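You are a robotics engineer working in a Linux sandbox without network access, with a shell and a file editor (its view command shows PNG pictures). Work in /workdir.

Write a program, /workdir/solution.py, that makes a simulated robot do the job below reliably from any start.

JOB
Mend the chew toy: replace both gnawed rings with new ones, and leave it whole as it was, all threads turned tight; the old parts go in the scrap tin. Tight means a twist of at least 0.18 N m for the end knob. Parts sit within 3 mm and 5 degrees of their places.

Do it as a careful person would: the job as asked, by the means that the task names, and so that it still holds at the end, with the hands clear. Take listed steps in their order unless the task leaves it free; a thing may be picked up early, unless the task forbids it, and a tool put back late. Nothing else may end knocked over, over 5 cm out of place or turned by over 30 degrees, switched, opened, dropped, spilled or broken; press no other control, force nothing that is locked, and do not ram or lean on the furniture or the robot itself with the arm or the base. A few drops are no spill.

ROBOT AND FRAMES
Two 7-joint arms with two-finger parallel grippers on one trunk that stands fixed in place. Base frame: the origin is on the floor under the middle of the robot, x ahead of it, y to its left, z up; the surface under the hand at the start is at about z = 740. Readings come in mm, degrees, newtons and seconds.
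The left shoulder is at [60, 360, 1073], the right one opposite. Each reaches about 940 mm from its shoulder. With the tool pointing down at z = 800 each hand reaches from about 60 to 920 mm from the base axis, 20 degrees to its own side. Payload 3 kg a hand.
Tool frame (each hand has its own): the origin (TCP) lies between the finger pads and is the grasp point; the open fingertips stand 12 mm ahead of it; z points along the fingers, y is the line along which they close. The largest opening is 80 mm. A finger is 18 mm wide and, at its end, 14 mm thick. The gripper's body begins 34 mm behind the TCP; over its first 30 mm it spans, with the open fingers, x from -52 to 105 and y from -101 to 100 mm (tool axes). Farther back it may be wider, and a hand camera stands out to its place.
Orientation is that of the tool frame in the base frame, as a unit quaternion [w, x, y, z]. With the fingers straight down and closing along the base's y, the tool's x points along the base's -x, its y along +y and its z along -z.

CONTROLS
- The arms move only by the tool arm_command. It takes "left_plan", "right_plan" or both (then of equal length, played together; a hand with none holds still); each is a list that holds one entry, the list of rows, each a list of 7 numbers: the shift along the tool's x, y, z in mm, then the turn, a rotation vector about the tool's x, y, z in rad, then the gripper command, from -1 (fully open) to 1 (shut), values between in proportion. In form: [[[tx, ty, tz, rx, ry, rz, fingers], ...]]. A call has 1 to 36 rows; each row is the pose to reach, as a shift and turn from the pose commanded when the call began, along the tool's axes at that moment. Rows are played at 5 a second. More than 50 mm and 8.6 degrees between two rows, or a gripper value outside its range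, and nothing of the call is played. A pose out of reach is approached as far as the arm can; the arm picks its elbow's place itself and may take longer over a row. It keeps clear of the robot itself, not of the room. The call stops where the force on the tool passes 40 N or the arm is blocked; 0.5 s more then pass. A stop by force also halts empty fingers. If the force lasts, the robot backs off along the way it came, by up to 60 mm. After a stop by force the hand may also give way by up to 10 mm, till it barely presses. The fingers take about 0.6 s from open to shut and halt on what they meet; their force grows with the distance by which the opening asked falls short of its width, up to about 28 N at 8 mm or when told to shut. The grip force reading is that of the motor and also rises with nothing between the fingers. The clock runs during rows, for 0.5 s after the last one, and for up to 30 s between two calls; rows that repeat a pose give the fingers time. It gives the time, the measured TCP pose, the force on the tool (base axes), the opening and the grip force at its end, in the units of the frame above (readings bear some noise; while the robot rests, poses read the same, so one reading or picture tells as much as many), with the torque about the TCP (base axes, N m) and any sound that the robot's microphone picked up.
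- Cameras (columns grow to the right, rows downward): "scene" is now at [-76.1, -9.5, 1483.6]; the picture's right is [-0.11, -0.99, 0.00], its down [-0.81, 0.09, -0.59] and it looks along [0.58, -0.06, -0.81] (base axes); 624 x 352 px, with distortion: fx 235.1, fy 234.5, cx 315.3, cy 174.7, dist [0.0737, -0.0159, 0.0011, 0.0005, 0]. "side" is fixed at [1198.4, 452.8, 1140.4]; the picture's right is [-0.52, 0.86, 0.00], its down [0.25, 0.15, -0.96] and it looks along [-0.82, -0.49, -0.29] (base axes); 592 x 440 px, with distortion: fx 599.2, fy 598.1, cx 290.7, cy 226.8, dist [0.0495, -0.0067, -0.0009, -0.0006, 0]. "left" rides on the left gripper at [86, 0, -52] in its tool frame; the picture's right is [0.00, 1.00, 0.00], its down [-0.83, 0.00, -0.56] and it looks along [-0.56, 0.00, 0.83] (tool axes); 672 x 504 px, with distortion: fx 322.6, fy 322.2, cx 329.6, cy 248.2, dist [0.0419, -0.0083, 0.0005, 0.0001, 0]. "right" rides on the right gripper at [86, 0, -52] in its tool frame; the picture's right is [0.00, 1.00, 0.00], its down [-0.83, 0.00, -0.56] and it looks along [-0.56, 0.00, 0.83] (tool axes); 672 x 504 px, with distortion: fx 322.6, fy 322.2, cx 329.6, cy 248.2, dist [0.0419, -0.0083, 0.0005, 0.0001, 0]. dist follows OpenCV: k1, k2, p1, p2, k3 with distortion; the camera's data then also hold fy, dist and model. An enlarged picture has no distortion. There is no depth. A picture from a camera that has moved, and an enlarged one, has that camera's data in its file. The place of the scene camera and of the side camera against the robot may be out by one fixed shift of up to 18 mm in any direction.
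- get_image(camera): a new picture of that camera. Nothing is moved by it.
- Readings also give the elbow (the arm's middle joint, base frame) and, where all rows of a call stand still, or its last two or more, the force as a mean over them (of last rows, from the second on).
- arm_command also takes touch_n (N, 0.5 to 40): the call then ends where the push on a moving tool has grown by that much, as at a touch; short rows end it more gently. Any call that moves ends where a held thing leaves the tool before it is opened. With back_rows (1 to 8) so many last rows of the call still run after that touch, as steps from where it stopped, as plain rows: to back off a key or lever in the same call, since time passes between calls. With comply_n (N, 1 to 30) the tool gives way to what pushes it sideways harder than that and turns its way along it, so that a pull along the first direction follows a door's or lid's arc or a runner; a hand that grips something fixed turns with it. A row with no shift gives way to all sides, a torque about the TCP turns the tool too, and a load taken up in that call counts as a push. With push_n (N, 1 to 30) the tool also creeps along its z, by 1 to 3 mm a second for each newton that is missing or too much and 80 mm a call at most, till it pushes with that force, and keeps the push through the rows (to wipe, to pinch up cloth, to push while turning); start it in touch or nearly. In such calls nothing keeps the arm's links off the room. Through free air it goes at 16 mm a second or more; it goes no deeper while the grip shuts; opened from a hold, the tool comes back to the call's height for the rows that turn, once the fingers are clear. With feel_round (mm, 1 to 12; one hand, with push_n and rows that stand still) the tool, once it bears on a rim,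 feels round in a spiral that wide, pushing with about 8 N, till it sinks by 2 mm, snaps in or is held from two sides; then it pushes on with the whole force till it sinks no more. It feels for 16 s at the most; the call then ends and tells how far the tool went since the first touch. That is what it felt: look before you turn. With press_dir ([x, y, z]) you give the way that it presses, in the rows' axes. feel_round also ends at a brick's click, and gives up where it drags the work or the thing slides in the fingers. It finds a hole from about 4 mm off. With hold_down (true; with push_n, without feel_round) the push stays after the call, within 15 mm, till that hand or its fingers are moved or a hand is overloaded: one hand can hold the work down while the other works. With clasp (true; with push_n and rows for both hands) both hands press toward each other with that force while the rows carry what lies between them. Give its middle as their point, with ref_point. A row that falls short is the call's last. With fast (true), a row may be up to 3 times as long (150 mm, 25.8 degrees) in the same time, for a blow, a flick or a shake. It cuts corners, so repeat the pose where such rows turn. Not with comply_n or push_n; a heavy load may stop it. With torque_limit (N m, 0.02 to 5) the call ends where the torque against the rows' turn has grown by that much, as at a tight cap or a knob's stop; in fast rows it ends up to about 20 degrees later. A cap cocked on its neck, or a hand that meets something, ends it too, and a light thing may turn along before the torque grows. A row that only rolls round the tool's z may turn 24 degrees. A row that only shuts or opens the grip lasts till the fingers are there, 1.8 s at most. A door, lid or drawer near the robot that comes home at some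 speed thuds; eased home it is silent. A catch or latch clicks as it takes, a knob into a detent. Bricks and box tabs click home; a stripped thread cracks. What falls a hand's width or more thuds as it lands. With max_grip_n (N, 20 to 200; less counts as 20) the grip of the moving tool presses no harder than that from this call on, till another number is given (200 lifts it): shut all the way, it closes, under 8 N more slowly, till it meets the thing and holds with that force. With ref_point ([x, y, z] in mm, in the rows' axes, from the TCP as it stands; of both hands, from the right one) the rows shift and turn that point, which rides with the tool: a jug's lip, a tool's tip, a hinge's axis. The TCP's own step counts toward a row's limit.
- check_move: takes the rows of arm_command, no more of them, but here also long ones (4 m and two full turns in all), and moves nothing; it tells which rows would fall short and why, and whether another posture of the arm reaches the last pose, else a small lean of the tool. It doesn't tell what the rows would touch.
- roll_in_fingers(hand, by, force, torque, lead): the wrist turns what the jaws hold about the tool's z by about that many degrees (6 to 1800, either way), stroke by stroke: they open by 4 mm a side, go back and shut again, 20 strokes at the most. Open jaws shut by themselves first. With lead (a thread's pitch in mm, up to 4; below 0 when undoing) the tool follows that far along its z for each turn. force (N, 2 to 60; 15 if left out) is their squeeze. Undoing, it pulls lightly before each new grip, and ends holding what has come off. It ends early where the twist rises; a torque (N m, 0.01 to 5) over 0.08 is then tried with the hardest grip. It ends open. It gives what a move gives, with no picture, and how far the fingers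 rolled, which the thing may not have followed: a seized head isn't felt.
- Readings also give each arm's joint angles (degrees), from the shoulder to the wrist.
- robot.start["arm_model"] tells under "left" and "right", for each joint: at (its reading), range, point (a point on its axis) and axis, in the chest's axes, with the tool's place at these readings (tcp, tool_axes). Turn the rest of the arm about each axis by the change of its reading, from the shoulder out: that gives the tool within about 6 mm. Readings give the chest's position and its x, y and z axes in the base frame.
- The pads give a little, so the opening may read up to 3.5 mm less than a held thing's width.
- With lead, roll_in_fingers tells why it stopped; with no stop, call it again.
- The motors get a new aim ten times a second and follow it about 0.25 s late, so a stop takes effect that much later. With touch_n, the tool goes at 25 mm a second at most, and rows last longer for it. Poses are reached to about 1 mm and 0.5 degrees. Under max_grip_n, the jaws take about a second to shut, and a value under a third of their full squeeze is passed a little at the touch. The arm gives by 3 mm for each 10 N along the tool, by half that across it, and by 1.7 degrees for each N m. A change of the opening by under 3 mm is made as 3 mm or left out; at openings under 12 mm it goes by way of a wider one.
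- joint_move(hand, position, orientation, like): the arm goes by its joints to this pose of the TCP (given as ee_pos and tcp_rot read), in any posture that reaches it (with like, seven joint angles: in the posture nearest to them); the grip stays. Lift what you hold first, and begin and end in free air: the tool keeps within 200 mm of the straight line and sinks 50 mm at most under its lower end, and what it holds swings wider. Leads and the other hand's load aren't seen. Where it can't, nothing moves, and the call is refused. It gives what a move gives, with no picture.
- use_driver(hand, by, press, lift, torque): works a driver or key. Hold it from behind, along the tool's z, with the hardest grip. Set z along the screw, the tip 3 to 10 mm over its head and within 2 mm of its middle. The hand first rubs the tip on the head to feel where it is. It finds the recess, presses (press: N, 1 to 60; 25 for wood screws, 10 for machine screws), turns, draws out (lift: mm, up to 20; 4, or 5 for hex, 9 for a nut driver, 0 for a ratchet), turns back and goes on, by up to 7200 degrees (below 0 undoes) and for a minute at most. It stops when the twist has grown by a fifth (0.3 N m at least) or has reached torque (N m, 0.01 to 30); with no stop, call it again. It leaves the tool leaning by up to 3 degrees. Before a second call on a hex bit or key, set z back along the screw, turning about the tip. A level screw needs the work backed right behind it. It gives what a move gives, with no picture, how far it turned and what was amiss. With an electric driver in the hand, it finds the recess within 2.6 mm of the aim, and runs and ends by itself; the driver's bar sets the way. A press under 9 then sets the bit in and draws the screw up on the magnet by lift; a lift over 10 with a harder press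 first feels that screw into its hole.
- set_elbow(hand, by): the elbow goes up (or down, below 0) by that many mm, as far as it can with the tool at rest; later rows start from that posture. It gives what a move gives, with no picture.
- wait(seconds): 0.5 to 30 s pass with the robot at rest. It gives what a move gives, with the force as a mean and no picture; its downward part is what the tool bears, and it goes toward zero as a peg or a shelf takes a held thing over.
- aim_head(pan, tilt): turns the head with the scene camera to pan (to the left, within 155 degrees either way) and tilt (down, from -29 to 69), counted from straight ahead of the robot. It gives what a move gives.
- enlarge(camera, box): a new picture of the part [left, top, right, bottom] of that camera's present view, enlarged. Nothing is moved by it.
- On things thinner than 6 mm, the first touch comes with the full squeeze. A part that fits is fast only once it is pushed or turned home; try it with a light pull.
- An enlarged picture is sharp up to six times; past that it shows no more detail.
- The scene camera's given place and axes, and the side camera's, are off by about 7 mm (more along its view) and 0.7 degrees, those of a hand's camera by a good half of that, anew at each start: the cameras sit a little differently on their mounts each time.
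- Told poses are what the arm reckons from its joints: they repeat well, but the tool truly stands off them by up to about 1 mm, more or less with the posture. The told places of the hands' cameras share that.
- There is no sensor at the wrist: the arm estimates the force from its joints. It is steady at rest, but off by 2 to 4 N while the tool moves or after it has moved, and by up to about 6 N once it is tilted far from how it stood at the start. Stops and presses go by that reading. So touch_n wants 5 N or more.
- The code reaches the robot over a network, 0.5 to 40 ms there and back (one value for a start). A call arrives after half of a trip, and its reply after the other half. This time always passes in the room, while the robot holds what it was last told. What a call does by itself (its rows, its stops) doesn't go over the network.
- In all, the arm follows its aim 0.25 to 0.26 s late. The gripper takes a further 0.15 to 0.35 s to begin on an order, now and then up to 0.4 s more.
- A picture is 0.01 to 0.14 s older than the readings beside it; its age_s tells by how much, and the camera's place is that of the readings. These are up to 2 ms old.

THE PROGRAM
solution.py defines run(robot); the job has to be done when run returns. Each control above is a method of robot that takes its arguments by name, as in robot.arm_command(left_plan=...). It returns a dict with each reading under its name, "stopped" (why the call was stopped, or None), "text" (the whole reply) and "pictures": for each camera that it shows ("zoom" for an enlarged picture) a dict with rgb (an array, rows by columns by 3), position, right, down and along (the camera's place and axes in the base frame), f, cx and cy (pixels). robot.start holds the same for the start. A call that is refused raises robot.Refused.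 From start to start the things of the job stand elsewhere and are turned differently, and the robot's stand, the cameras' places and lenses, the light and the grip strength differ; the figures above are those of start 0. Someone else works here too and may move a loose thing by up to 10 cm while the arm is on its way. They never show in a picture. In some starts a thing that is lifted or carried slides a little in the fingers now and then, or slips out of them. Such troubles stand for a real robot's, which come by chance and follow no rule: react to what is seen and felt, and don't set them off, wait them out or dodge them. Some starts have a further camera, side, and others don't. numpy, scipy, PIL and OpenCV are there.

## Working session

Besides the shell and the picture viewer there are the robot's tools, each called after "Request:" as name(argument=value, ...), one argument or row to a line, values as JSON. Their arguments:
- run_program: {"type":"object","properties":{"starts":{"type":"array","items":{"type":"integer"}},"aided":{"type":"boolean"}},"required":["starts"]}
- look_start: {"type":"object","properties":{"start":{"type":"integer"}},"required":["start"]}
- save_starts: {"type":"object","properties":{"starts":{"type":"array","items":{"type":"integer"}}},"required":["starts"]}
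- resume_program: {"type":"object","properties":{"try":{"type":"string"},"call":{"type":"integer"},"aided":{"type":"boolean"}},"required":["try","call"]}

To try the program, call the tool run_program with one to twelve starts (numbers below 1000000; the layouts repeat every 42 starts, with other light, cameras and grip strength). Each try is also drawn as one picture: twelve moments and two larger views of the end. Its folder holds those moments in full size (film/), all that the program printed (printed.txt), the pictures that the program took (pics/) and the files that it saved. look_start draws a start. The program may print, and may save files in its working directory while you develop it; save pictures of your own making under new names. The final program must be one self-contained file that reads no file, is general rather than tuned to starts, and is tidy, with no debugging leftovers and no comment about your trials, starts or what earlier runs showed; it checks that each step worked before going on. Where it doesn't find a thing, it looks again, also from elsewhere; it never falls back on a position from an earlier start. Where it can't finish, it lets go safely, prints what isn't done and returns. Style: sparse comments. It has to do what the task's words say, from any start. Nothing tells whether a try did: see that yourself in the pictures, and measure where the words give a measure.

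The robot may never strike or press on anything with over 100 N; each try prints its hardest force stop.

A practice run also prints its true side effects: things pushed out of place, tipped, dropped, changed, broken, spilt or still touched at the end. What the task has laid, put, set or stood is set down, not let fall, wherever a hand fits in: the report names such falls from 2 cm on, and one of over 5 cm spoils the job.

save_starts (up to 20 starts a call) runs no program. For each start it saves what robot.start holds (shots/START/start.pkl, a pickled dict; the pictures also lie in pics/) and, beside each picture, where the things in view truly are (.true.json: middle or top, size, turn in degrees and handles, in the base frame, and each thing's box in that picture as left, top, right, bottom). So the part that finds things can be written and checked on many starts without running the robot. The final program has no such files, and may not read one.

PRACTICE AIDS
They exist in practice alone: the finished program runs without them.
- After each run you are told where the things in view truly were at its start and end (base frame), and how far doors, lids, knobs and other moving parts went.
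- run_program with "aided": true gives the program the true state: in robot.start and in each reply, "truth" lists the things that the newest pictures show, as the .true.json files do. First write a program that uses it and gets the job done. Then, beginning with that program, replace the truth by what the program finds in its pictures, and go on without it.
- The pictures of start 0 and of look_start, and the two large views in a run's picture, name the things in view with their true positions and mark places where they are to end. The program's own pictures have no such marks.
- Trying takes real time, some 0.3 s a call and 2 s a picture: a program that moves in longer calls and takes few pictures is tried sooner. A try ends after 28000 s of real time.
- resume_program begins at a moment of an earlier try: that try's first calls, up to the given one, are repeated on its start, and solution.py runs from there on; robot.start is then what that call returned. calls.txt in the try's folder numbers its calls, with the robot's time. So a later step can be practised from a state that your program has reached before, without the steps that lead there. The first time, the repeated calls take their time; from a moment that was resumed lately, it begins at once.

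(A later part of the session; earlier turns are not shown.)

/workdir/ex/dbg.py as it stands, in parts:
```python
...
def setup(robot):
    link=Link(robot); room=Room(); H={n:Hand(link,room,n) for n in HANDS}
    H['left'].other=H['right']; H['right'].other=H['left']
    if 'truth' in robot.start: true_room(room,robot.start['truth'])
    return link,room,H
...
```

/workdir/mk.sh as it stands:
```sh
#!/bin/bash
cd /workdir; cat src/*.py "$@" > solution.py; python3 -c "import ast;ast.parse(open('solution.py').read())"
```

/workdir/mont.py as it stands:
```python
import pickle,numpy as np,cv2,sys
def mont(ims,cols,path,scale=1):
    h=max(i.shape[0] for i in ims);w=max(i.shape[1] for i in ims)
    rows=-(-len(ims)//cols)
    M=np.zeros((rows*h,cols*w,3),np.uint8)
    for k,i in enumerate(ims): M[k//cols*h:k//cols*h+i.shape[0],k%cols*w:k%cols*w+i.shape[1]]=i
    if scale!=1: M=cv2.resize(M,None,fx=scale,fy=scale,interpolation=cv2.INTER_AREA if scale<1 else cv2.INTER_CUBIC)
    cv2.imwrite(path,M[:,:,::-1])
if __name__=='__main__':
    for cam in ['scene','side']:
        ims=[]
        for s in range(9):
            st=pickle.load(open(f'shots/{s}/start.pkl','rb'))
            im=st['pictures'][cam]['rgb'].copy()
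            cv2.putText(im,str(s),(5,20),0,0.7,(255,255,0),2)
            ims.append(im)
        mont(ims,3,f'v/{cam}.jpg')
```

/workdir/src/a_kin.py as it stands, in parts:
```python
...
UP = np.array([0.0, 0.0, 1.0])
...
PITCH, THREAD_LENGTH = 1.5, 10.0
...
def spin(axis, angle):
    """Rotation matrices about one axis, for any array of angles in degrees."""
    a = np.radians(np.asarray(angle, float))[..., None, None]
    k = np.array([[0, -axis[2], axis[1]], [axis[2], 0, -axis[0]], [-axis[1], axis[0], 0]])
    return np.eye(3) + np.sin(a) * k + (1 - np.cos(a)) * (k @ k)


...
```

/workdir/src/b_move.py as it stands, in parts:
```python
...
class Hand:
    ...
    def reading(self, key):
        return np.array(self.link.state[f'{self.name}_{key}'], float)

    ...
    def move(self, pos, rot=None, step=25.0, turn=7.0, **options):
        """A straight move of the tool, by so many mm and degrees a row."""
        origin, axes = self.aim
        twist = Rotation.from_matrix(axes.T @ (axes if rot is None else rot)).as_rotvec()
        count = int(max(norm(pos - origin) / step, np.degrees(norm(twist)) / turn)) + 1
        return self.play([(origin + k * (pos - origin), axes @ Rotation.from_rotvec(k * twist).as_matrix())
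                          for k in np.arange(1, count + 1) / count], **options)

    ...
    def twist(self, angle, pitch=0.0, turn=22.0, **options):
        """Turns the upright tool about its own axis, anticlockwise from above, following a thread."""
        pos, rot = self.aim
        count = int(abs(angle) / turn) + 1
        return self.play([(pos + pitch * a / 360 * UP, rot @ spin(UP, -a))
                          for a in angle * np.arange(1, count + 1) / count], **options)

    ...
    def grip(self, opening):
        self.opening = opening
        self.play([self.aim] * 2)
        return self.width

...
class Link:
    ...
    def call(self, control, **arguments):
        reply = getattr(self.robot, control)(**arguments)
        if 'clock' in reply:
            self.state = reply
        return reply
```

```bash
cd /workdir && cat ex/aided.py ex/dbg.py off.py summ.py m.py
```

```text
import json
LOOKS=[]
def snap(link,hand,label,**more):
    r=link.call('get_image',camera=hand.name)
    p,R=hand.pose
    LOOKS.append(dict(n=link.n,label=label,hand=hand.name,pos=p.tolist(),rot=R.tolist(),width=hand.width,lens=hand.lens.tolist(),load=bool(hand.load),
        truth=[{k:t[k] for k in ('name','centre','yaw','tilt') if k in t} for t in r.get('truth',[]) if 'centre' in t],**more))
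    json.dump(LOOKS,open('looks.json','w'))
    return r
class Eyes:
    def __init__(s,link,room,hands): s.link,s.room,s.hands=link,room,hands
    def survey(s):
        for h,sg in zip(s.hands,(1,-1)):
            h.lens=find_lens(s.link.robot.start['pictures'][h.name],h.pose,h.width)[0] if h.name in s.link.robot.start['pictures'] else h.lens
        for h,sg in zip(s.hands,(1,-1)):
            h.rest=h.plan(Leg([[(np.array([380,sg*450,1150.]),tool_axes(180,0))]])).postures[0]
        h=s.hands[0]; h.other.retire(); T=list(s.link.robot.start['truth'])
        for p,hd,tilt in (((600,200,1130),-90,68),((500,120,1130),-70,42),((760,160,1110),-70,42)):
            plan=h.plan(Leg([[(np.array(p,float),tool_axes(hd,tilt))]])); h.travel(plan.postures[0]); T+=snap(s.link,h,'survey')['truth']
        h.grip(14); snap(s.link,h,'fingers'); h.grip(80); s.last=None
        seen={}
        for t in T: seen[t['name'],tuple(np.round(np.array(t.get('centre',t.get('top')))/20))]=t
        true_room(s.room,list(seen.values()))
        for i in (0,1): s.room.posts[f'treat {i+1}']=s.room.posts.pop(f'new{i}')
        foot,yaw=s.room.leaflet
        s.room.bare=np.array([foot+u*toward(yaw)[:2]+v*toward(yaw+90)[:2] for u in range(-180,260,10) for v in range(40,280,10)])
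    def truth(s,hand,label,key,near,**more):
        T=[t for t in snap(s.link,hand,label,**more)['truth'] if key in t['name'] and 'centre' in t]
        if not T or min(norm(np.array(t['centre'][:2])-near) for t in T)>110:
            T+=[t for t in s.link.call('get_image',camera='scene')['truth'] if key in t['name'] and 'centre' in t]
        if key=='nub': T=[t for t in T if t['centre'][2]<760]
        return min(T,key=lambda t:norm(np.array(t['centre'][:2])-near))
    def spot(s,hand,name):
        old=s.room.posts[name][0]
        t=s.truth(hand,'spot',name.split()[0],old,name=name); s.room.place(name,t['centre']); log('spot',s.link.n,name,old,t['centre'],t['tilt'])
        return s.room.posts[name][0]-old
    def spot_axle(s,hand,stack):
        old,_,hh=s.room.posts['toy']
        t=s.truth(hand,'axle','axle',old,stack=list(stack)); s.room.place('toy',t['centre'],hh); log('axle',s.link.n,t['centre'],t['yaw']); tr(s.link,'ring','knob',cam=None)
        return s.room.posts['toy'][0]-old
    def spot_knob(s,hand):
        old,_,hh=s.room.posts['toy']
        t=s.truth(hand,'knob','axle',old); s.room.place('toy',t['centre'],hh); st(hand,'knob'); tr(s.link,'axle','knob',cam=None)
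        return s.room.posts['toy'][0]-old
    def knob_is_free(s,hand):
        t=s.truth(hand,'free','axle',hand.pose[0][:2]); tr(s.link,'axle','knob',cam=None)
        return t['centre'][2]<799.5
    def held_ring(s,hand,name):
        p,R=hand.pose
        T=[t for t in snap(s.link,hand,'held',name=name)['truth'] if 'ring' in t['name'] and 'centre' in t]
        t=min(T,key=lambda t:norm(t['centre']-p))
        off=t['centre']-7*UP-(p+spin(UP,bearing(R[:,0]))@RING_IN_HAND); log('held',name,off,t['tilt'])
        return off
    def check_tin(s,hand): snap(s.link,hand,'tin'); tr(s.link,'gnawed','tin',cam=None)
def run(robot):
    job=Job(robot)
    for what,step in job.steps():
        log('==',what,getattr(job.link,'n',0),job.link.state['clock'])
        try: step()
        except Unfinished as e:
            print('FAILED',what,e); job.link.call('wait',seconds=3); tr(job.link,'ring','knob','axle')
            for h in job.hands:
                if not h.resting: snap(job.link,h,'fail')
            return


import os, pickle, time
np.set_printoptions(precision=1, suppress=True, linewidth=220)
_LOG=open('log.txt','w') if 'runs' in os.getcwd() else None
START=int(os.getcwd().split('start')[-1]) if _LOG else -1
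def log(*a):
    print(*a,file=_LOG,flush=True)
def _call(self,control,**k):
    try: r=getattr(self.robot,control)(**k)
    except self.robot.Refused as e:
        log('   REFUSED',control,e); raise
    self.n=getattr(self,'n',0)+1
    if 'clock' in r: self.state=r
    if r.get('truth'): self.truth=r['truth']
    extra=[l for l in r['text'].split('\n') if not l.startswith(('clock','left_','right_','chest','head','left joints','right joints','taken','stops so far','hardest press','stopped in')) and 'times; it' not in l]
    if extra or r['stopped']: log('   #',self.n,control,'|',r['stopped'],'|',extra)
    if control=='joint_move':
        d=np.abs(np.array(r[k['hand']+'_joint angles'])-k['like']).max()
        if d>2.5: log('   #',self.n,'posture off by',round(d),np.array(k['like']),r[k['hand']+'_joint angles'])
    return r
Link.call=_call
def true_room(room,T):
    for t in T:
        if t['name']=='leaflet':
            yaw=wrap(t['yaw']+180); room.leaflet=((np.array(t['centre'])+96.5*toward(yaw+90))[:2],yaw)
        if t['name']=='scrap': room.tin=(np.array(t['top'][:2]),t['yaw'])
        if 'axle' in t['name']: room.posts['toy']=(np.array(t['centre'][:2]),29,130)
    for i,t in enumerate([t for t in T if 'new' in t['name']]): room.posts[f'new{i}']=(np.array(t['centre'][:2]),23,14)
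def tr(link,*names,cam='scene'):
    if cam: link.call('get_image',camera=cam)
    log('      ',' | '.join(f"{t['name'][:6]} {[int(v) for v in t['centre']]} y{int(t['yaw'])} t{t['tilt']}" for t in getattr(link,'truth',[]) if 'centre' in t and any(n in t['name'] for n in names)))
def st(h,tag=''):
    log(tag,'#',h.link.n,'t',h.link.state['clock'],'p',h.pose[0],'aim',h.aim[0],'F',h.reading('contact_force'),'w',h.width,'gf',h.reading('gripper_force'),'j',h.joints)
def setup(robot):
    link=Link(robot); room=Room(); H={n:Hand(link,room,n) for n in HANDS}
    H['left'].other=H['right']; H['right'].other=H['left']
    if 'truth' in robot.start: true_room(room,robot.start['truth'])
    return link,room,H
_tw=Hand.twist
def _twist(self,angle,pitch=0.0,**k):
    r=_tw(self,angle,pitch,**k)
    if pitch: log('      twist',self.link.n,angle,'T',self.link.state[self.name+'_ft_torque'],'F',self.reading('contact_force'),'p',self.pose[0],'aim',self.aim[0],r or '')
    return r
Hand.twist=_twist
_gr=Hand.grip
def _grip(self,w):
    shut=w<self.width; r=_gr(self,w)
    if shut: log('      grip',self.link.n,self.name,w,r,self.reading('gripper_force'))
    return r
Hand.grip=_grip
"""offline planning harness"""
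import pickle,time,glob,types
from summ import things
for f in sorted(glob.glob('src/*.py')): exec(open(f).read())
np.set_printoptions(precision=1, suppress=True, linewidth=220)
def world(s):
    st=pickle.load(open(f'shots/{s}/start.pkl','rb'))
    link=Link(types.SimpleNamespace(start=st)); room=Room(); H=[Hand(link,room,n) for n in HANDS]
    H[0].other,H[1].other=H[1],H[0]
    T=things(s)
    for t in T:
        if t['name']=='leaflet':
            yaw=wrap(t['yaw']+180); room.leaflet=((np.array(t['centre'])+96.5*toward(yaw+90))[:2],yaw)
        if t['name'] in('scrap','scrap tin'): room.tin=(np.array(t.get('centre',t.get('top'))[:2]),t['yaw'])
        if 'axle' in t['name']: room.posts['toy']=(np.array(t['centre'][:2]),29,130)
    for i,t in enumerate([t for t in T if 'new' in t['name']]): room.posts[f'treat {i+1}']=(np.array(t['centre'][:2]),23,14)
    return link,room,H
def setq(h,q): h.link.state[h.name+'_joint angles']=q
import json,glob,pickle
def things(s):
    T=[];seen=set()
    for f in sorted(glob.glob(f'shots/{s}/pics/*.true.json')):
        for t in json.load(open(f))['things']:
            k=(t['name'],tuple(t.get('centre',t.get('top'))))
            if k not in seen: seen.add(k);T.append(t)
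    return T
if __name__=='__main__':
  for s in range(44):
    T=things(s)
    st=pickle.load(open(f'shots/{s}/start.pkl','rb'))
    ax=[t for t in T if 'axle' in t['name']][0]
    stack=sorted([t for t in T if 'centre' in t and abs(t['centre'][0]-ax['centre'][0])<3 and abs(t['centre'][1]-ax['centre'][1])<3],key=lambda t:t['foot_top_z'][0])
    print(s,'toy',[int(v) for v in ax['centre'][:2]],'z',int(ax['foot_top_z'][0]),' '.join(f"{t['name'][:3]}{int(t['size'][0])}x{int(t['size'][2])}" for t in stack))
    print('    ',' | '.join(f"{t['name'][:14]} {[int(v) for v in t['centre'][:2]]} {[int(v) for v in t['size']]} {int(t['yaw'])}" for t in T if t not in stack and 'centre' in t))
import sys,cv2,os
from mont import mont
out,cols,scale=sys.argv[1],int(sys.argv[2]),float(sys.argv[3])
ims=[]
for f in sys.argv[4:]:
    im=cv2.imread(f)[:,:,::-1].copy()
    cv2.putText(im,f.split('/')[1][:14]+' '+os.path.basename(f)[:-4] if f.count('/')>1 else f,(5,18),0,0.55,(255,255,0),2)
    ims.append(im)
mont(ims,cols,out,scale)
```

```bash
cd /workdir && ls runs/024_start4 runs/024_start4/film runs/024_start4/pics | head -80; sed -n 105,145p runs/024_start4/calls.txt | cut -c1-250; tail -40 runs/024_start4/log.txt | cut -c1-260
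```

```text
runs/024_start4:
calls.txt
film
film.png
log.txt
looks.json
pics
printed.txt
solution.py

runs/024_start4/film:
00_0s.png
01_18s.png
02_30s.png
03_48s.png
04_65s.png
05_75s.png
06_91s.png
07_103s.png
08_125s.png
09_148s.png
10_166s.png
11_181s.png

runs/024_start4/pics:
000_left.json
000_left.png
000_right.json
000_right.png
000_scene.json
000_scene.png
000_side.json
000_side.png
006_left.json
006_left.png
008_left.json
008_left.png
010_left.json
010_left.png
013_left.json
013_left.png
022_left.json
022_left.png
025_left.json
025_left.png
040_left.json
040_left.png
081_left.json
081_left.png
132_left.json
132_left.png
137_left.json
137_left.png
149_left.json
149_left.png
163_left.json
163_left.png
169_scene.json
169_scene.png
170_left.json
170_left.png
105 135.3 s arm_command
106 138.4 s arm_command
107 139.3 s arm_command
108 140.4 s arm_command
109 140.4 s get_image
110 141.5 s arm_command
111 142.8 s arm_command
112 145.9 s arm_command
113 146.7 s arm_command
114 146.7 s get_image
115 148.5 s arm_command
116 149.2 s arm_command
117 149.9 s arm_command
118 150.6 s arm_command
119 151.3 s arm_command
120 152.1 s arm_command
121 155.2 s arm_command
122 156.3 s arm_command
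123 157.4 s arm_command
124 157.4 s get_image
125 158.7 s arm_command
126 160.2 s joint_move
127 161.9 s joint_move
128 162.8 s joint_move
129 164.0 s arm_command
130 165.1 s arm_command
131 166.4 s arm_command
132 167.7 s arm_command
133 170.8 s joint_move
134 172.2 s joint_move
135 173.2 s joint_move
136 174.1 s joint_move
137 174.1 s get_image
138 175.2 s arm_command
139 176.7 s arm_command
140 177.4 s arm_command
141 180.9 s wait
142 180.9 s get_image
143 180.9 s get_image
      grip 22 left 0.0 56.9 22.8
      twist 27 4.0 T [0.24, -0.39, -0.13] F [-3.6 -0.2 18.5] p [ 549.1 -120.8  856.5] aim [ 548.9 -118.8  846.3] 
      twist 28 266.0 T [0.3, -0.14, 0.0] F [-2.8  0.8 16.5] p [ 550.4 -120.4  857.4] aim [ 548.9 -118.8  847.4] 
knob # 33 t 42.9 p [ 548.8 -119.8  858.3] aim [ 549.  -120.   858.1] F [-1.5  0.3  1. ] w 70.9 gf 0.1 j [  10.4   47.9   41.4   93.1  -37.3   53.6 -150.5]
       chew t [549, -120, 797] y-122 t0 | end kn [549, -120, 856] y146 t0
      grip 34 left 0.0 56.9 23.1
      twist 38 4.0 T [0.14, -0.2, -0.11] F [-3.4 -0.5 16.1] p [ 548.9 -120.4  858.1] aim [ 548.8 -118.6  849. ] 
      twist 39 266.0 T [0.2, -0.02, -0.25] F [-1.7  0.7 15.3] p [ 549.7 -120.6  859.1] aim [ 548.8 -118.6  850.1] 
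      grip 44 left 0.0 56.9 23.3
      twist 48 4.0 T [0.22, -0.57, -0.21] F [-3.6  1.7 17. ] p [ 549.4 -120.9  859.2] aim [ 548.7 -119.4  850. ] 
      twist 49 266.0 T [0.19, 0.02, -0.22] F [-0.5  1.5 14.9] p [ 549.6 -121.1  860. ] aim [ 548.7 -119.4  851.1] 
      grip 56 left 0.0 56.9 22.5
      twist 60 4.0 T [0.1, -0.15, -0.12] F [-3.7  0.5 16.8] p [ 549.8 -120.8  860.8] aim [ 548.7 -119.6  851.8] 
      twist 61 266.0 T [0.17, 0.03, -0.18] F [-1.8  0.1 14.8] p [ 549.4 -121.1  862.1] aim [ 548.7 -119.6  852.9] 
knob # 66 t 85.6 p [ 548.8 -120.   861.3] aim [ 549.  -120.   861.5] F [-0.1  0.2  1.2] w 70.9 gf 0.1 j [  11.9   46.7   39.6   93.1  -35.5   53.4 -151.5]
       chew t [549, -120, 797] y-117 t0 | end kn [549, -120, 860] y-123 t0
      grip 67 left 0.0 56.9 23.0
      twist 73 4.0 T [-0.02, -0.23, -0.08] F [ 0.8  0.7 17.7] p [ 549.2 -120.3  860.7] aim [ 547.6 -118.1  850.6] 
      twist 74 266.0 T [0.29, -0.1, -0.09] F [-1.4  0.3 17.2] p [ 549.5 -119.9  861.8] aim [ 547.6 -118.1  851.7] 
      grip 79 left 0.0 56.9 22.8
      twist 85 4.0 T [0.09, -0.19, -0.16] F [ 1.4 -0.7 15.3] p [ 548.9 -120.   862.8] aim [ 547.9 -118.   853.5] 
      twist 86 266.0 T [0.25, -0.32, 0.12] F [-1.8 -0.9 16.4] p [ 549.7 -119.6  863.7] aim [ 547.9 -118.   854.6] 
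      grip 91 left 0.0 56.9 23.1
      twist 95 4.0 T [0.01, -0.22, 0.05] F [-2.6  2.5 16.7] p [ 549.5 -120.6  863.7] aim [ 548.7 -119.5  854.8] 
      twist 96 266.0 T [0.22, 0.03, -0.37] F [-2.6 -0.2 15.5] p [ 549.6 -121.5  864.7] aim [ 548.7 -119.5  855.9] 
      grip 101 left 0.0 56.9 23.2
      twist 105 4.0 T [0.16, -0.36, -0.14] F [-3.6  0.8 16.9] p [ 549.6 -120.5  864.8] aim [ 548.6 -119.5  856. ] 
      twist 106 266.0 T [0.14, -0.26, -0.4] F [-2.3 -0.3 14.6] p [ 550.3 -120.1  865.7] aim [ 548.6 -119.5  857.1] 
       chew t [549, -120, 802] y-112 t0 | end kn [549, -120, 870] y-123 t0
knob # 114 t 146.7 p [ 548.8 -120.1  866.2] aim [ 549. -120.  866.] F [-0.7 -0.7  0.7] w 70.9 gf 0.0 j [  14.1   45.    36.7   93.1  -32.    53.2 -153.5]
       chew t [549, -120, 797] y-112 t0 | end kn [549, -120, 865] y-123 t0
      grip 115 left 0.0 56.9 23.5
      twist 120 4.0 T [0.15, -0.22, -0.07] F [-3.   0.8 18.2] p [ 549.2 -120.4  866.2] aim [ 548.5 -118.3  855.7] 
      twist 121 266.0 T [0.21, -0.11, -0.1] F [-1.9 -0.4 12.1] p [ 550.  -119.8  864.1] aim [ 548.5 -118.3  856.8] 
       chew t [550, -120, 797] y-109 t0 | end kn [549, -119, 874] y147 t0
== move ring "nub 2" to the table 132 167.7
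axle 137 [550.0, -120.0, 797.0] -109.0
       nub ri [550, -119, 777] y-109 t0 | new tr [661, -172, 747] y7 t0 | spacer [550, -119, 805] y-109 t0 | new tr [723, -37, 747] y-137 t0 | nub ri [550, -119, 833] y-109 t0 | end kn [582, -70, 883] y142 t48 | gnawed [550, -119, 791] y-109 t0 | gnawed [550, 
   # 139 arm_command | stopped in row 4 (left hand): the force on the tool passed its limit at 48 N (the readings are from after the stop); the commanded pose is now the measured one | []
       chew t [551, -120, 797] y-110 t0 | nub ri [551, -119, 777] y-110 t0 | new tr [661, -172, 747] y7 t0 | spacer [551, -119, 805] y-110 t0 | new tr [723, -37, 747] y-137 t0 | nub ri [551, -119, 833] y-110 t0 | end kn [553, -107, 864] y143 t29 | gnawed [551,
```

```bash
cd /workdir && tail -15 runs/024_start5/log.txt | cut -c1-300; cat runs/024_start5/printed.txt; tail -8 runs/024_start5/calls.txt | cut -c1-300
```

```text
axle 191 [545.0, 116.0, 797.0] -148.0
       nub ri [544, 116, 777] y-147 t0 | new tr [717, 61, 747] y-61 t0 | spacer [545, 171, 873] y-147 t0 | new tr [873, 77, 747] y33 t0 | nub ri [455, 186, 747] y-105 t0 | end kn [685, 166, 755] y96 t0 | gnawed [544, 116, 791] y-147 t0 | gnawed [318, 37, 751] y-173 t0
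== move ring "gnawed 1" to the tin 197 249.2
   # 199 posture off by 3 [  1.2  14.8   7.3 129.   59.3  57.   44.9] [-1.4, 14.8, 10.0, 129.2, 58.8, 56.4, 45.2]
axle 201 [545.0, 116.0, 797.0] -148.0
       nub ri [544, 116, 777] y-147 t0 | new tr [717, 61, 747] y-61 t0 | spacer [596, 198, 747] y-147 t0 | new tr [873, 77, 747] y33 t0 | nub ri [455, 186, 747] y-105 t0 | end kn [685, 166, 755] y96 t0 | gnawed [544, 116, 791] y-147 t0 | gnawed [318, 37, 751] y-173 t0
      grip 206 left 42.0 43.3 4.9
axle 209 [545.0, 116.0, 797.0] -147.0
       nub ri [545, 115, 777] y-147 t0 | new tr [717, 61, 747] y-61 t0 | spacer [596, 198, 747] y-147 t0 | new tr [873, 77, 747] y33 t0 | nub ri [455, 186, 747] y-105 t0 | end kn [685, 166, 755] y96 t0 | gnawed [554, 170, 873] y-147 t0 | gnawed [318, 37, 751] y-173 t0
       gnawed [314, 96, 751] y77 t0 | gnawed [318, 37, 751] y-173 t0 | scrap  [316, 66, 751] y-177 t0
== move ring "treat 1" to the axle 218 273.8
spot 222 treat 1 [717.  61.] [717.0, 61.0, 747.0] 0
      grip 225 left 42.0 42.4 5.4
   # 226 arm_command | stopped in row 3 (left hand): the held thing left the tool; the commanded pose is now the measured one | []
       chew t [545, 116, 797] y-147 t0 | nub ri [545, 115, 777] y-147 t0 | new tr [717, 61, 747] y-61 t0 | spacer [596, 198, 747] y-147 t0 | new tr [873, 77, 747] y33 t0 | nub ri [455, 186, 747] y-105 t0 | end kn [685, 166, 755] y96 t0 | gnawed [314, 96, 751] y77 t0 | gnawed [318, 37, 751] y-173 t0
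FAILED move ring "treat 1" to the axle it left the fingers
222 279.2 s get_image
223 280.2 s arm_command
224 281.5 s arm_command
225 283.5 s arm_command
226 284.3 s arm_command
227 287.8 s wait
228 287.8 s get_image
229 287.9 s get_image
```

```bash
cd /workdir && python3 m.py v/a.jpg 3 0.8 runs/024_start4/pics/{137,149,163,170}_left.png runs/024_start4/film/{10_166s,11_181s}.png; cat runs/024_start4/printed.txt
```

```text
FAILED move ring "nub 2" to the table the fingers met something over the nub 2
```

View /workdir/v/a.jpg

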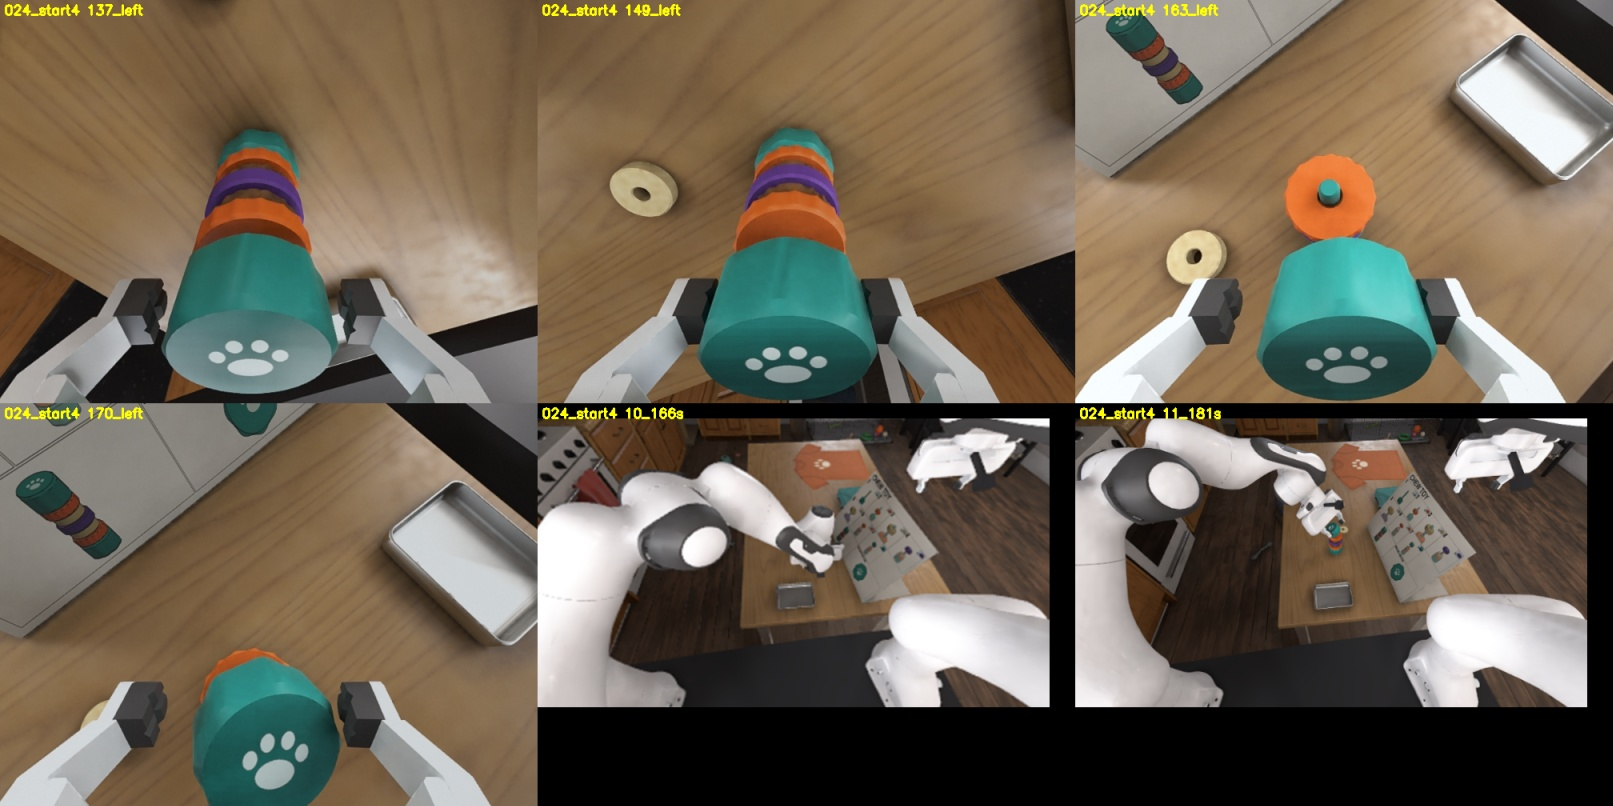

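```bash
cd /workdir && sed -i '/self.dbg = margin/d' src/b_move.py && cat > ex/e13.py <<'EOF'
def run(robot):
    link,room,H=setup(robot); h=H['left']
    def rep(tag):
        r=link.call('get_image',camera='left')
        k=[t for t in r['truth'] if 'knob' in t['name'] and 'centre' in t]
        p,R=h.pose
        print(tag,link.n,'w',h.width,'gf',h.reading('gripper_force'),'F',h.reading('contact_force'),'z',p[2],[( (np.array(t['centre'])-p)@R,t['tilt'],t['yaw']) for t in k])
    rep('start')
    h.grip(62); rep('62')
    h.grip(71); rep('71')
    h.grip(80); rep('80')
    h.grip(0); rep('0')
    h.grip(80); rep('80')
    p,R=h.aim
    h.move(p-3*UP,step=1); rep('down3')
    h.twist(15); rep('tw'); h.twist(-15); 
    h.move(p+10*UP,step=3); rep('up10')
    h.move(p,step=3)
    h.move(p,R@spin([0,1,0],10),turn=3); rep('tilt')
    h.move(p,R@spin([0,1,0],-10),turn=3); rep('tilt')
    h.move(p+10*UP,R,step=3); rep('up10')
EOF
./mk.sh ex/dbg.py ex/e13.py
```

```text
(no output)
```

Request:
resume_program(
  try="024_start4",
  call=130,
  aided=true,
)

```text
start 4: the program ran to its end; ended at 182 s after 25 calls; force stops 0; side effects: ct end is still touched; picture: runs/025_start4/film.png
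truly, at the start (base frame, mm): chew toy axle middle [549.0, -120.0, 797.0], turned -124.0 degrees; nub ring middle [549.0, -120.0, 777.0], turned -124.0 degrees; new treat ring middle [661.0, -172.0, 747.0], turned 7.0 degrees; spacer ring middle [549.0, -120.0, 805.0], turned -124.0 degrees; new treat ring middle [723.0, -37.0, 747.0], turned -137.0 degrees; nub ring middle [549.0, -120.0, 833.0], turned -124.0 degrees; end knob middle [549.0, -120.0, 855.0], turned -124.0 degrees; gnawed ring middle [549.0, -120.0, 791.0], turned -124.0 degrees; gnawed ring middle [549.0, -120.0, 819.0], turned -124.0 degrees; scrap top [321.0, -79.0, 744.0], turned 179.0 degrees; leaflet middle [483.0, -402.0, 873.0], turned -175.0 degrees; scrap tin middle [321.0, -79.0, 751.0], turned 179.0 degrees
truly, at the end (base frame, mm): chew toy axle middle [550.0, -120.0, 797.0], turned -109.0 degrees; nub ring middle [550.0, -119.0, 777.0], turned -109.0 degrees; new treat ring middle [661.0, -172.0, 747.0], turned 7.0 degrees; spacer ring middle [550.0, -119.0, 805.0], turned -109.0 degrees; new treat ring middle [723.0, -37.0, 747.0], turned -137.0 degrees; nub ring middle [550.0, -119.0, 833.0], turned -109.0 degrees; end knob middle [453.0, -165.0, 769.0], turned 93.0 degrees; gnawed ring middle [550.0, -119.0, 791.0], turned -109.0 degrees; gnawed ring middle [550.0, -119.0, 819.0], turned -109.0 degrees; scrap top [321.0, -79.0, 744.0], turned 179.0 degrees; scrap tin middle [321.0, -79.0, 751.0], turned 179.0 degrees; leaflet middle [483.0, -402.0, 873.0], turned -175.0 degrees
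start 1 w 56.9 gf 22.3 F [0.1 0.2 1.8] z 757.6 [(array([ 0.2,  1.2, -0.4]), 0, 93.0)]
62 3 w 61.7 gf 0.0 F [0.  0.3 1.8] z 757.4 [(array([ 0.2,  3.2, -0.6]), 0, 93.0)]
71 5 w 70.7 gf 0.0 F [0.  0.3 1.7] z 757.1 [(array([ 0.2,  8.1, -0.9]), 0, 93.0)]
80 7 w 79.7 gf 0.0 F [0.8 0.4 0.6] z 757.8 [(array([ 0.2, 12.2, -0.2]), 0, 93.0)]
0 9 w 56.9 gf 23.2 F [0.9 0.4 1.2] z 757.1 [(array([ 0.2,  1.2, -0.9]), 0, 93.0)]
80 11 w 79.7 gf 0.1 F [ 0.4  1.1 -0.3] z 757.8 [(array([ 0.2, 12.1, -0.2]), 0, 93.0)]
down3 13 w 79.7 gf 0.0 F [-0.5  0.9  1.3] z 754.8 [(array([ 0.2, 12.2, -0.2]), 0, 93.0)]
tw 15 w 79.7 gf 0.2 F [ 0.1 -0.9  1.1] z 754.5 [(array([-0.3, 12. , -0.5]), 0, 108.0)]
up10 18 w 79.7 gf 0.1 F [-0.2 -0.2 -0.7] z 767.5 [(array([ 0.2, 12.1, -0.5]), 0, 93.0)]
tilt 21 w 79.7 gf 0.0 F [-1.8  1.2  3.1] z 758.0 [(array([-0.1, 12.5, -1. ]), 9, 93.0)]
tilt 23 w 79.7 gf 0.2 F [-1.   0.4  1.1] z 757.9 [(array([ 0.3, 12.1, -1.1]), 9, 93.0)]
up10 25 w 79.7 gf 0.0 F [-0.2 -0.3  0. ] z 767.9 [(array([-0. , 12.5, -1.1]), 1, 93.0)]
```

```bash
cd /workdir && cat > ex/e13.py <<'EOF'
def run(robot):
    link,room,H=setup(robot); h=H['left']
    def rep(tag):
        r=link.call('get_image',camera='left')
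        k=[t for t in r['truth'] if 'knob' in t['name'] and 'centre' in t]
        p,R=h.pose
        print(tag,link.n,'w',h.width,'F',h.reading('contact_force'),'z',p[2],[( (np.array(t['centre'])-p)@R,t['tilt'],t['yaw']) for t in k])
    h.grip(76); rep('76')
    r=link.call('enlarge',camera='left',box=[380,300,560,460])
    p,R=h.aim
    for d in (3,5,7,9,11):
        h.move(p-d*UP,step=1); rep(f'down{d}')
    h.move(p+10*UP,R,step=3); rep('up10')
EOF
./mk.sh ex/dbg.py ex/e13.py
```

```text
(no output)
```

Request:
resume_program(
  try="024_start4",
  call=130,
  aided=true,
)

```text
start 4: the program ran to its end; ended at 174 s after 15 calls; force stops 0; side effects: ct end is still touched; picture: runs/026_start4/film.png
truly, at the start (base frame, mm): chew toy axle middle [549.0, -120.0, 797.0], turned -124.0 degrees; nub ring middle [549.0, -120.0, 777.0], turned -124.0 degrees; new treat ring middle [661.0, -172.0, 747.0], turned 7.0 degrees; spacer ring middle [549.0, -120.0, 805.0], turned -124.0 degrees; new treat ring middle [723.0, -37.0, 747.0], turned -137.0 degrees; nub ring middle [549.0, -120.0, 833.0], turned -124.0 degrees; end knob middle [549.0, -120.0, 855.0], turned -124.0 degrees; gnawed ring middle [549.0, -120.0, 791.0], turned -124.0 degrees; gnawed ring middle [549.0, -120.0, 819.0], turned -124.0 degrees; scrap top [321.0, -79.0, 744.0], turned 179.0 degrees; leaflet middle [483.0, -402.0, 873.0], turned -175.0 degrees; scrap tin middle [321.0, -79.0, 751.0], turned 179.0 degrees
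truly, at the end (base frame, mm): chew toy axle middle [550.0, -120.0, 797.0], turned -109.0 degrees; nub ring middle [550.0, -119.0, 777.0], turned -109.0 degrees; new treat ring middle [661.0, -172.0, 747.0], turned 7.0 degrees; spacer ring middle [550.0, -119.0, 805.0], turned -109.0 degrees; new treat ring middle [723.0, -37.0, 747.0], turned -137.0 degrees; nub ring middle [550.0, -119.0, 833.0], turned -109.0 degrees; end knob middle [453.0, -167.0, 768.0], turned 93.0 degrees; gnawed ring middle [550.0, -119.0, 791.0], turned -109.0 degrees; gnawed ring middle [550.0, -119.0, 819.0], turned -109.0 degrees; scrap top [321.0, -79.0, 744.0], turned 179.0 degrees; scrap tin middle [321.0, -79.0, 751.0], turned 179.0 degrees; leaflet middle [483.0, -402.0, 873.0], turned -175.0 degrees
76 2 w 75.8 F [0.  0.3 1.7] z 757.3 [(array([ 0.2, 10.2, -0.7]), 0, 93.0)]
down3 5 w 75.8 F [0.5 0.6 1.9] z 754.6 [(array([-0. , 10.1, -0.4]), 0, 93.0)]
down5 7 w 76.0 F [-0.2  1.7  6.4] z 754.5 [(array([ 0.1, 10.4, -0.5]), 0, 93.0)]
down7 9 w 76.1 F [-0.6  2.3  8.7] z 754.4 [(array([ 0.1, 10.5, -0.6]), 0, 93.0)]
down9 11 w 76.5 F [-1.5  3.6 12.6] z 754.2 [(array([ 0.5, 10.8, -0.7]), 0, 93.0)]
down11 13 w 76.3 F [-2.5  3.3 16.2] z 754.1 [(array([ 0.6, 10.9, -0.8]), 0, 93.0)]
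up10 15 w 75.8 F [ 0.1 -0.4 -0.9] z 767.3 [(array([ 0.3, 10.2, -0.7]), 0, 93.0)]
```

```bash
cd /workdir && ls runs/026_start4/pics | grep -i zoom; python3 m.py v/a.jpg 1 1 runs/026_start4/pics/*zoom*.png
```

```text
160_zoom.json
160_zoom.png
```

View /workdir/v/a.jpg

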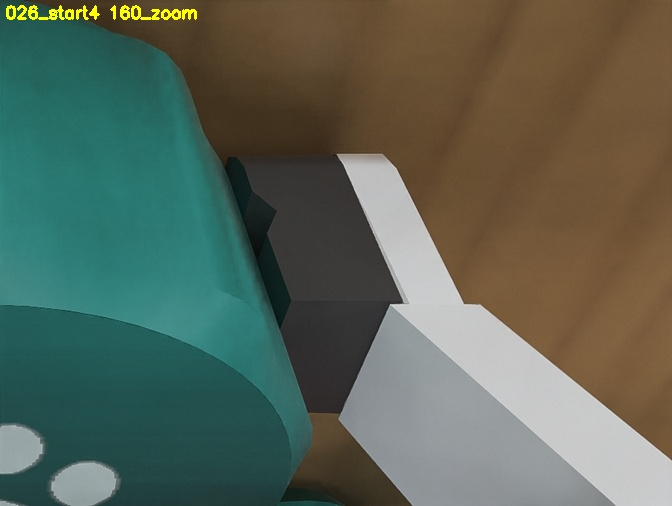

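```bash
cd /workdir && cat > ex/e13.py <<'EOF'
def run(robot):
    link,room,H=setup(robot); h=H['left']
    def rep(tag):
        r=link.call('get_image',camera='left')
        k=[t for t in r['truth'] if 'knob' in t['name'] and 'centre' in t]
        p,R=h.pose
        print(tag,link.n,'w',h.width,'F',h.reading('contact_force'),'z',p[2],[( (np.array(t['centre'])-p)@R,t['tilt'],t['yaw']) for t in k])
    h.grip(66); rep('66')
    p,R=h.aim
    for d in (13,15,17,19,21):
        s=h.move(p-d*UP,step=1); rep(f'down{d} {s}')
    h.move(p+10*UP,R,step=3); rep('up10')
EOF
./mk.sh ex/dbg.py ex/e13.py
```

```text
(no output)
```

Request:
resume_program(
  try="024_start4",
  call=130,
  aided=true,
)

```text
start 4: the program ran to its end; ended at 177 s after 14 calls; force stops 0; side effects: ct end is still touched; picture: runs/027_start4/film.png
truly, at the start (base frame, mm): chew toy axle middle [549.0, -120.0, 797.0], turned -124.0 degrees; nub ring middle [549.0, -120.0, 777.0], turned -124.0 degrees; new treat ring middle [661.0, -172.0, 747.0], turned 7.0 degrees; spacer ring middle [549.0, -120.0, 805.0], turned -124.0 degrees; new treat ring middle [723.0, -37.0, 747.0], turned -137.0 degrees; nub ring middle [549.0, -120.0, 833.0], turned -124.0 degrees; end knob middle [549.0, -120.0, 855.0], turned -124.0 degrees; gnawed ring middle [549.0, -120.0, 791.0], turned -124.0 degrees; gnawed ring middle [549.0, -120.0, 819.0], turned -124.0 degrees; scrap top [321.0, -79.0, 744.0], turned 179.0 degrees; leaflet middle [483.0, -402.0, 873.0], turned -175.0 degrees; scrap tin middle [321.0, -79.0, 751.0], turned 179.0 degrees
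truly, at the end (base frame, mm): chew toy axle middle [550.0, -120.0, 797.0], turned -109.0 degrees; nub ring middle [550.0, -119.0, 777.0], turned -109.0 degrees; new treat ring middle [661.0, -172.0, 747.0], turned 7.0 degrees; spacer ring middle [550.0, -119.0, 805.0], turned -109.0 degrees; new treat ring middle [723.0, -37.0, 747.0], turned -137.0 degrees; nub ring middle [550.0, -119.0, 833.0], turned -109.0 degrees; end knob middle [453.0, -171.0, 768.0], turned 93.0 degrees; gnawed ring middle [550.0, -119.0, 791.0], turned -109.0 degrees; gnawed ring middle [550.0, -119.0, 819.0], turned -109.0 degrees; scrap top [321.0, -79.0, 744.0], turned 179.0 degrees; scrap tin middle [321.0, -79.0, 751.0], turned 179.0 degrees; leaflet middle [483.0, -402.0, 873.0], turned -175.0 degrees
66 2 w 65.9 F [0.  0.3 1.7] z 757.3 [(array([ 0.2,  5.2, -0.7]), 0, 93.0)]
down13 None 4 w 66.8 F [-5.7  5.  19.5] z 754.2 [(array([-0.6,  5.2, -0.7]), 0, 93.0)]
down15 None 6 w 66.8 F [-4.7  5.1 22.8] z 754.2 [(array([-0.6,  5.3, -0.7]), 0, 93.0)]
down17 None 8 w 67.0 F [-6.3  6.8 27.4] z 754.1 [(array([-0.5,  5.4, -0.8]), 0, 93.0)]
down19 None 10 w 67.0 F [-7.5  8.8 31.7] z 754.1 [(array([-0.5,  5.4, -0.8]), 0, 93.0)]
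down21 None 12 w 67.0 F [-8.9 10.4 35.8] z 754.1 [(array([-0.5,  5.5, -0.8]), 0, 93.0)]
up10 14 w 65.9 F [ 0.1 -0.5 -1.3] z 767.3 [(array([ 0.1,  5.8, -0.7]), 0, 93.0)]
```

```bash
cd /workdir && cat > ex/e13.py <<'EOF'
def run(robot):
    link,room,H=setup(robot); h=H['left']
    def rep(tag):
        r=link.call('get_image',camera='left')
        k=[t for t in r['truth'] if 'knob' in t['name'] and 'centre' in t]
        p,R=h.pose
        print(tag,link.n,'w',h.width,'F',h.reading('contact_force'),'z',p[2],[( (np.array(t['centre'])-p)@R,t['tilt'],t['yaw']) for t in k])
    h.grip(66); rep('66')
    p,R=h.aim
    for ax,a in (([0,1,0],15),([0,1,0],-15),([1,0,0],10),([1,0,0],-10)):
        h.move(p+8*UP,R@spin(ax,a),step=3)
        for d in (3,9,14):
            s=h.move(p-d*UP,step=1.5); rep(f'{ax} {a} down{d} {s}')
        h.move(p+10*UP,R,step=3); rep('up10')
EOF
./mk.sh ex/dbg.py ex/e13.py
```

```text
(no output)
```

Request:
resume_program(
  try="024_start4",
  call=130,
  aided=true,
)

```text
start 4: the program ran to its end; ended at 200 s after 38 calls; force stops 0; side effects: none; picture: runs/028_start4/film.png
truly, at the start (base frame, mm): chew toy axle middle [549.0, -120.0, 797.0], turned -124.0 degrees; nub ring middle [549.0, -120.0, 777.0], turned -124.0 degrees; new treat ring middle [661.0, -172.0, 747.0], turned 7.0 degrees; spacer ring middle [549.0, -120.0, 805.0], turned -124.0 degrees; new treat ring middle [723.0, -37.0, 747.0], turned -137.0 degrees; nub ring middle [549.0, -120.0, 833.0], turned -124.0 degrees; end knob middle [549.0, -120.0, 855.0], turned -124.0 degrees; gnawed ring middle [549.0, -120.0, 791.0], turned -124.0 degrees; gnawed ring middle [549.0, -120.0, 819.0], turned -124.0 degrees; scrap top [321.0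, -79.0, 744.0], turned 179.0 degrees; leaflet middle [483.0, -402.0, 873.0], turned -175.0 degrees; scrap tin middle [321.0, -79.0, 751.0], turned 179.0 degrees
truly, at the end (base frame, mm): chew toy axle middle [550.0, -120.0, 797.0], turned -109.0 degrees; nub ring middle [550.0, -119.0, 777.0], turned -109.0 degrees; new treat ring middle [661.0, -172.0, 747.0], turned 7.0 degrees; spacer ring middle [550.0, -119.0, 805.0], turned -109.0 degrees; new treat ring middle [723.0, -37.0, 747.0], turned -137.0 degrees; nub ring middle [550.0, -119.0, 833.0], turned -109.0 degrees; end knob middle [458.0, -178.0, 755.0], turned 97.0 degrees; gnawed ring middle [550.0, -119.0, 791.0], turned -109.0 degrees; gnawed ring middle [550.0, -119.0, 819.0], turned -109.0 degrees; scrap top [321.0, -79.0, 744.0], turned 179.0 degrees; scrap tin middle [321.0, -79.0, 751.0], turned 179.0 degrees; leaflet middle [483.0, -402.0, 873.0], turned -175.0 degrees
66 2 w 65.9 F [0.  0.3 1.7] z 757.3 [(array([ 0.2,  5.2, -0.7]), 0, 93.0)]
[0, 1, 0] 15 down3 None 5 w 66.1 F [-1.2  1.9  5.8] z 756.8 [(array([ 0.4,  5.1, -7.3]), 19, 96.0)]
[0, 1, 0] 15 down9 None 7 w 66.6 F [-2.6  5.4 16.4] z 755.4 [(array([-0.5,  5.7, -9. ]), 22, 97.0)]
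[0, 1, 0] 15 down14 None 9 w 66.6 F [-6.7  6.2 26.2] z 755.2 [(array([  0. ,   5.6, -10.1]), 23, 98.0)]
up10 11 w 65.9 F [ 0.3  0.4 -1.1] z 767.3 [(array([ 0.1,  5.3, -0.7]), 1, 93.0)]
[0, 1, 0] -15 down3 None 14 w 66.1 F [-0.6  0.4  4.7] z 756.6 [(array([-0.4,  5. , -7.5]), 21, 89.0)]
[0, 1, 0] -15 down9 None 16 w 65.7 F [-1.  -0.7 11.5] z 755.1 [(array([-4.3,  0.9,  1.3]), 0, 97.0)]
[0, 1, 0] -15 down14 None 18 w 65.7 F [-3.8  3.8 22.5] z 755.1 [(array([-4.3,  0.9,  1.3]), 0, 97.0)]
up10 20 w 65.9 F [-0.3  0.7  1.2] z 768.0 [(array([-5. , -0.9, 13. ]), 0, 97.0)]
[1, 0, 0] 10 down3 None 23 w 66.1 F [-4.   3.6 13.6] z 760.5 [(array([-4.4,  0.7,  5.5]), 0, 97.0)]
[1, 0, 0] 10 down9 None 25 w 66.2 F [-4.8  5.6 22.9] z 760.0 [(array([-4.4,  0.9,  4.9]), 0, 97.0)]
[1, 0, 0] 10 down14 None 27 w 66.1 F [-6.9  5.8 31.9] z 759.7 [(array([-4.4,  1. ,  4.6]), 0, 97.0)]
up10 29 w 65.9 F [-0.4  0.8  1.3] z 767.7 [(array([-5.1, -0.2, 12.7]), 0, 97.0)]
[1, 0, 0] -10 down3 None 32 w 64.6 F [-2.5  4.7 11.9] z 760.3 [(array([-4.4, -0.8,  5.2]), 0, 97.0)]
[1, 0, 0] -10 down9 None 34 w 63.4 F [-6.1  8.6 23.6] z 759.7 [(array([-4.3, -0.2,  4.7]), 0, 97.0)]
[1, 0, 0] -10 down14 None 36 w 62.1 F [-9.5 12.6 32.2] z 759.0 [(array([-4.4,  0.5,  4.1]), 0, 97.0)]
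up10 38 w 65.9 F [-0.5  0.2 -0.2] z 768.0 [(array([-4.7, -0.9, 13. ]), 0, 97.0)]
```

```bash
cd /workdir && cat > ex/e13.py <<'EOF'
def run(robot):
    link,room,H=setup(robot); h=H['left']
    def rep(tag):
        r=link.call('get_image',camera='left')
        k=[t for t in r['truth'] if ('knob' in t['name'] or 'axle' in t['name']) and 'centre' in t]
        p,R=h.pose
        print(tag,link.n,'w',h.width,'F',h.reading('contact_force'),h.link.state['left_ft_torque'][2],'p',p,[(t['centre'],t['tilt'],t['yaw']) for t in k])
    h.opening=0
    h.aim=(np.array([548.5,-118.3,855.7]),h.aim[1])
    rep('0')
    for i in range(12):
        h.twist(22,PITCH,turn=23); rep(f'tw{i}')
    h.move(h.aim[0]+np.array([0.5,-1.7,10.3]),step=5); rep('unbend')
    h.grip(66); rep('66')
EOF
./mk.sh ex/dbg.py ex/e13.py
```

```text
(no output)
```

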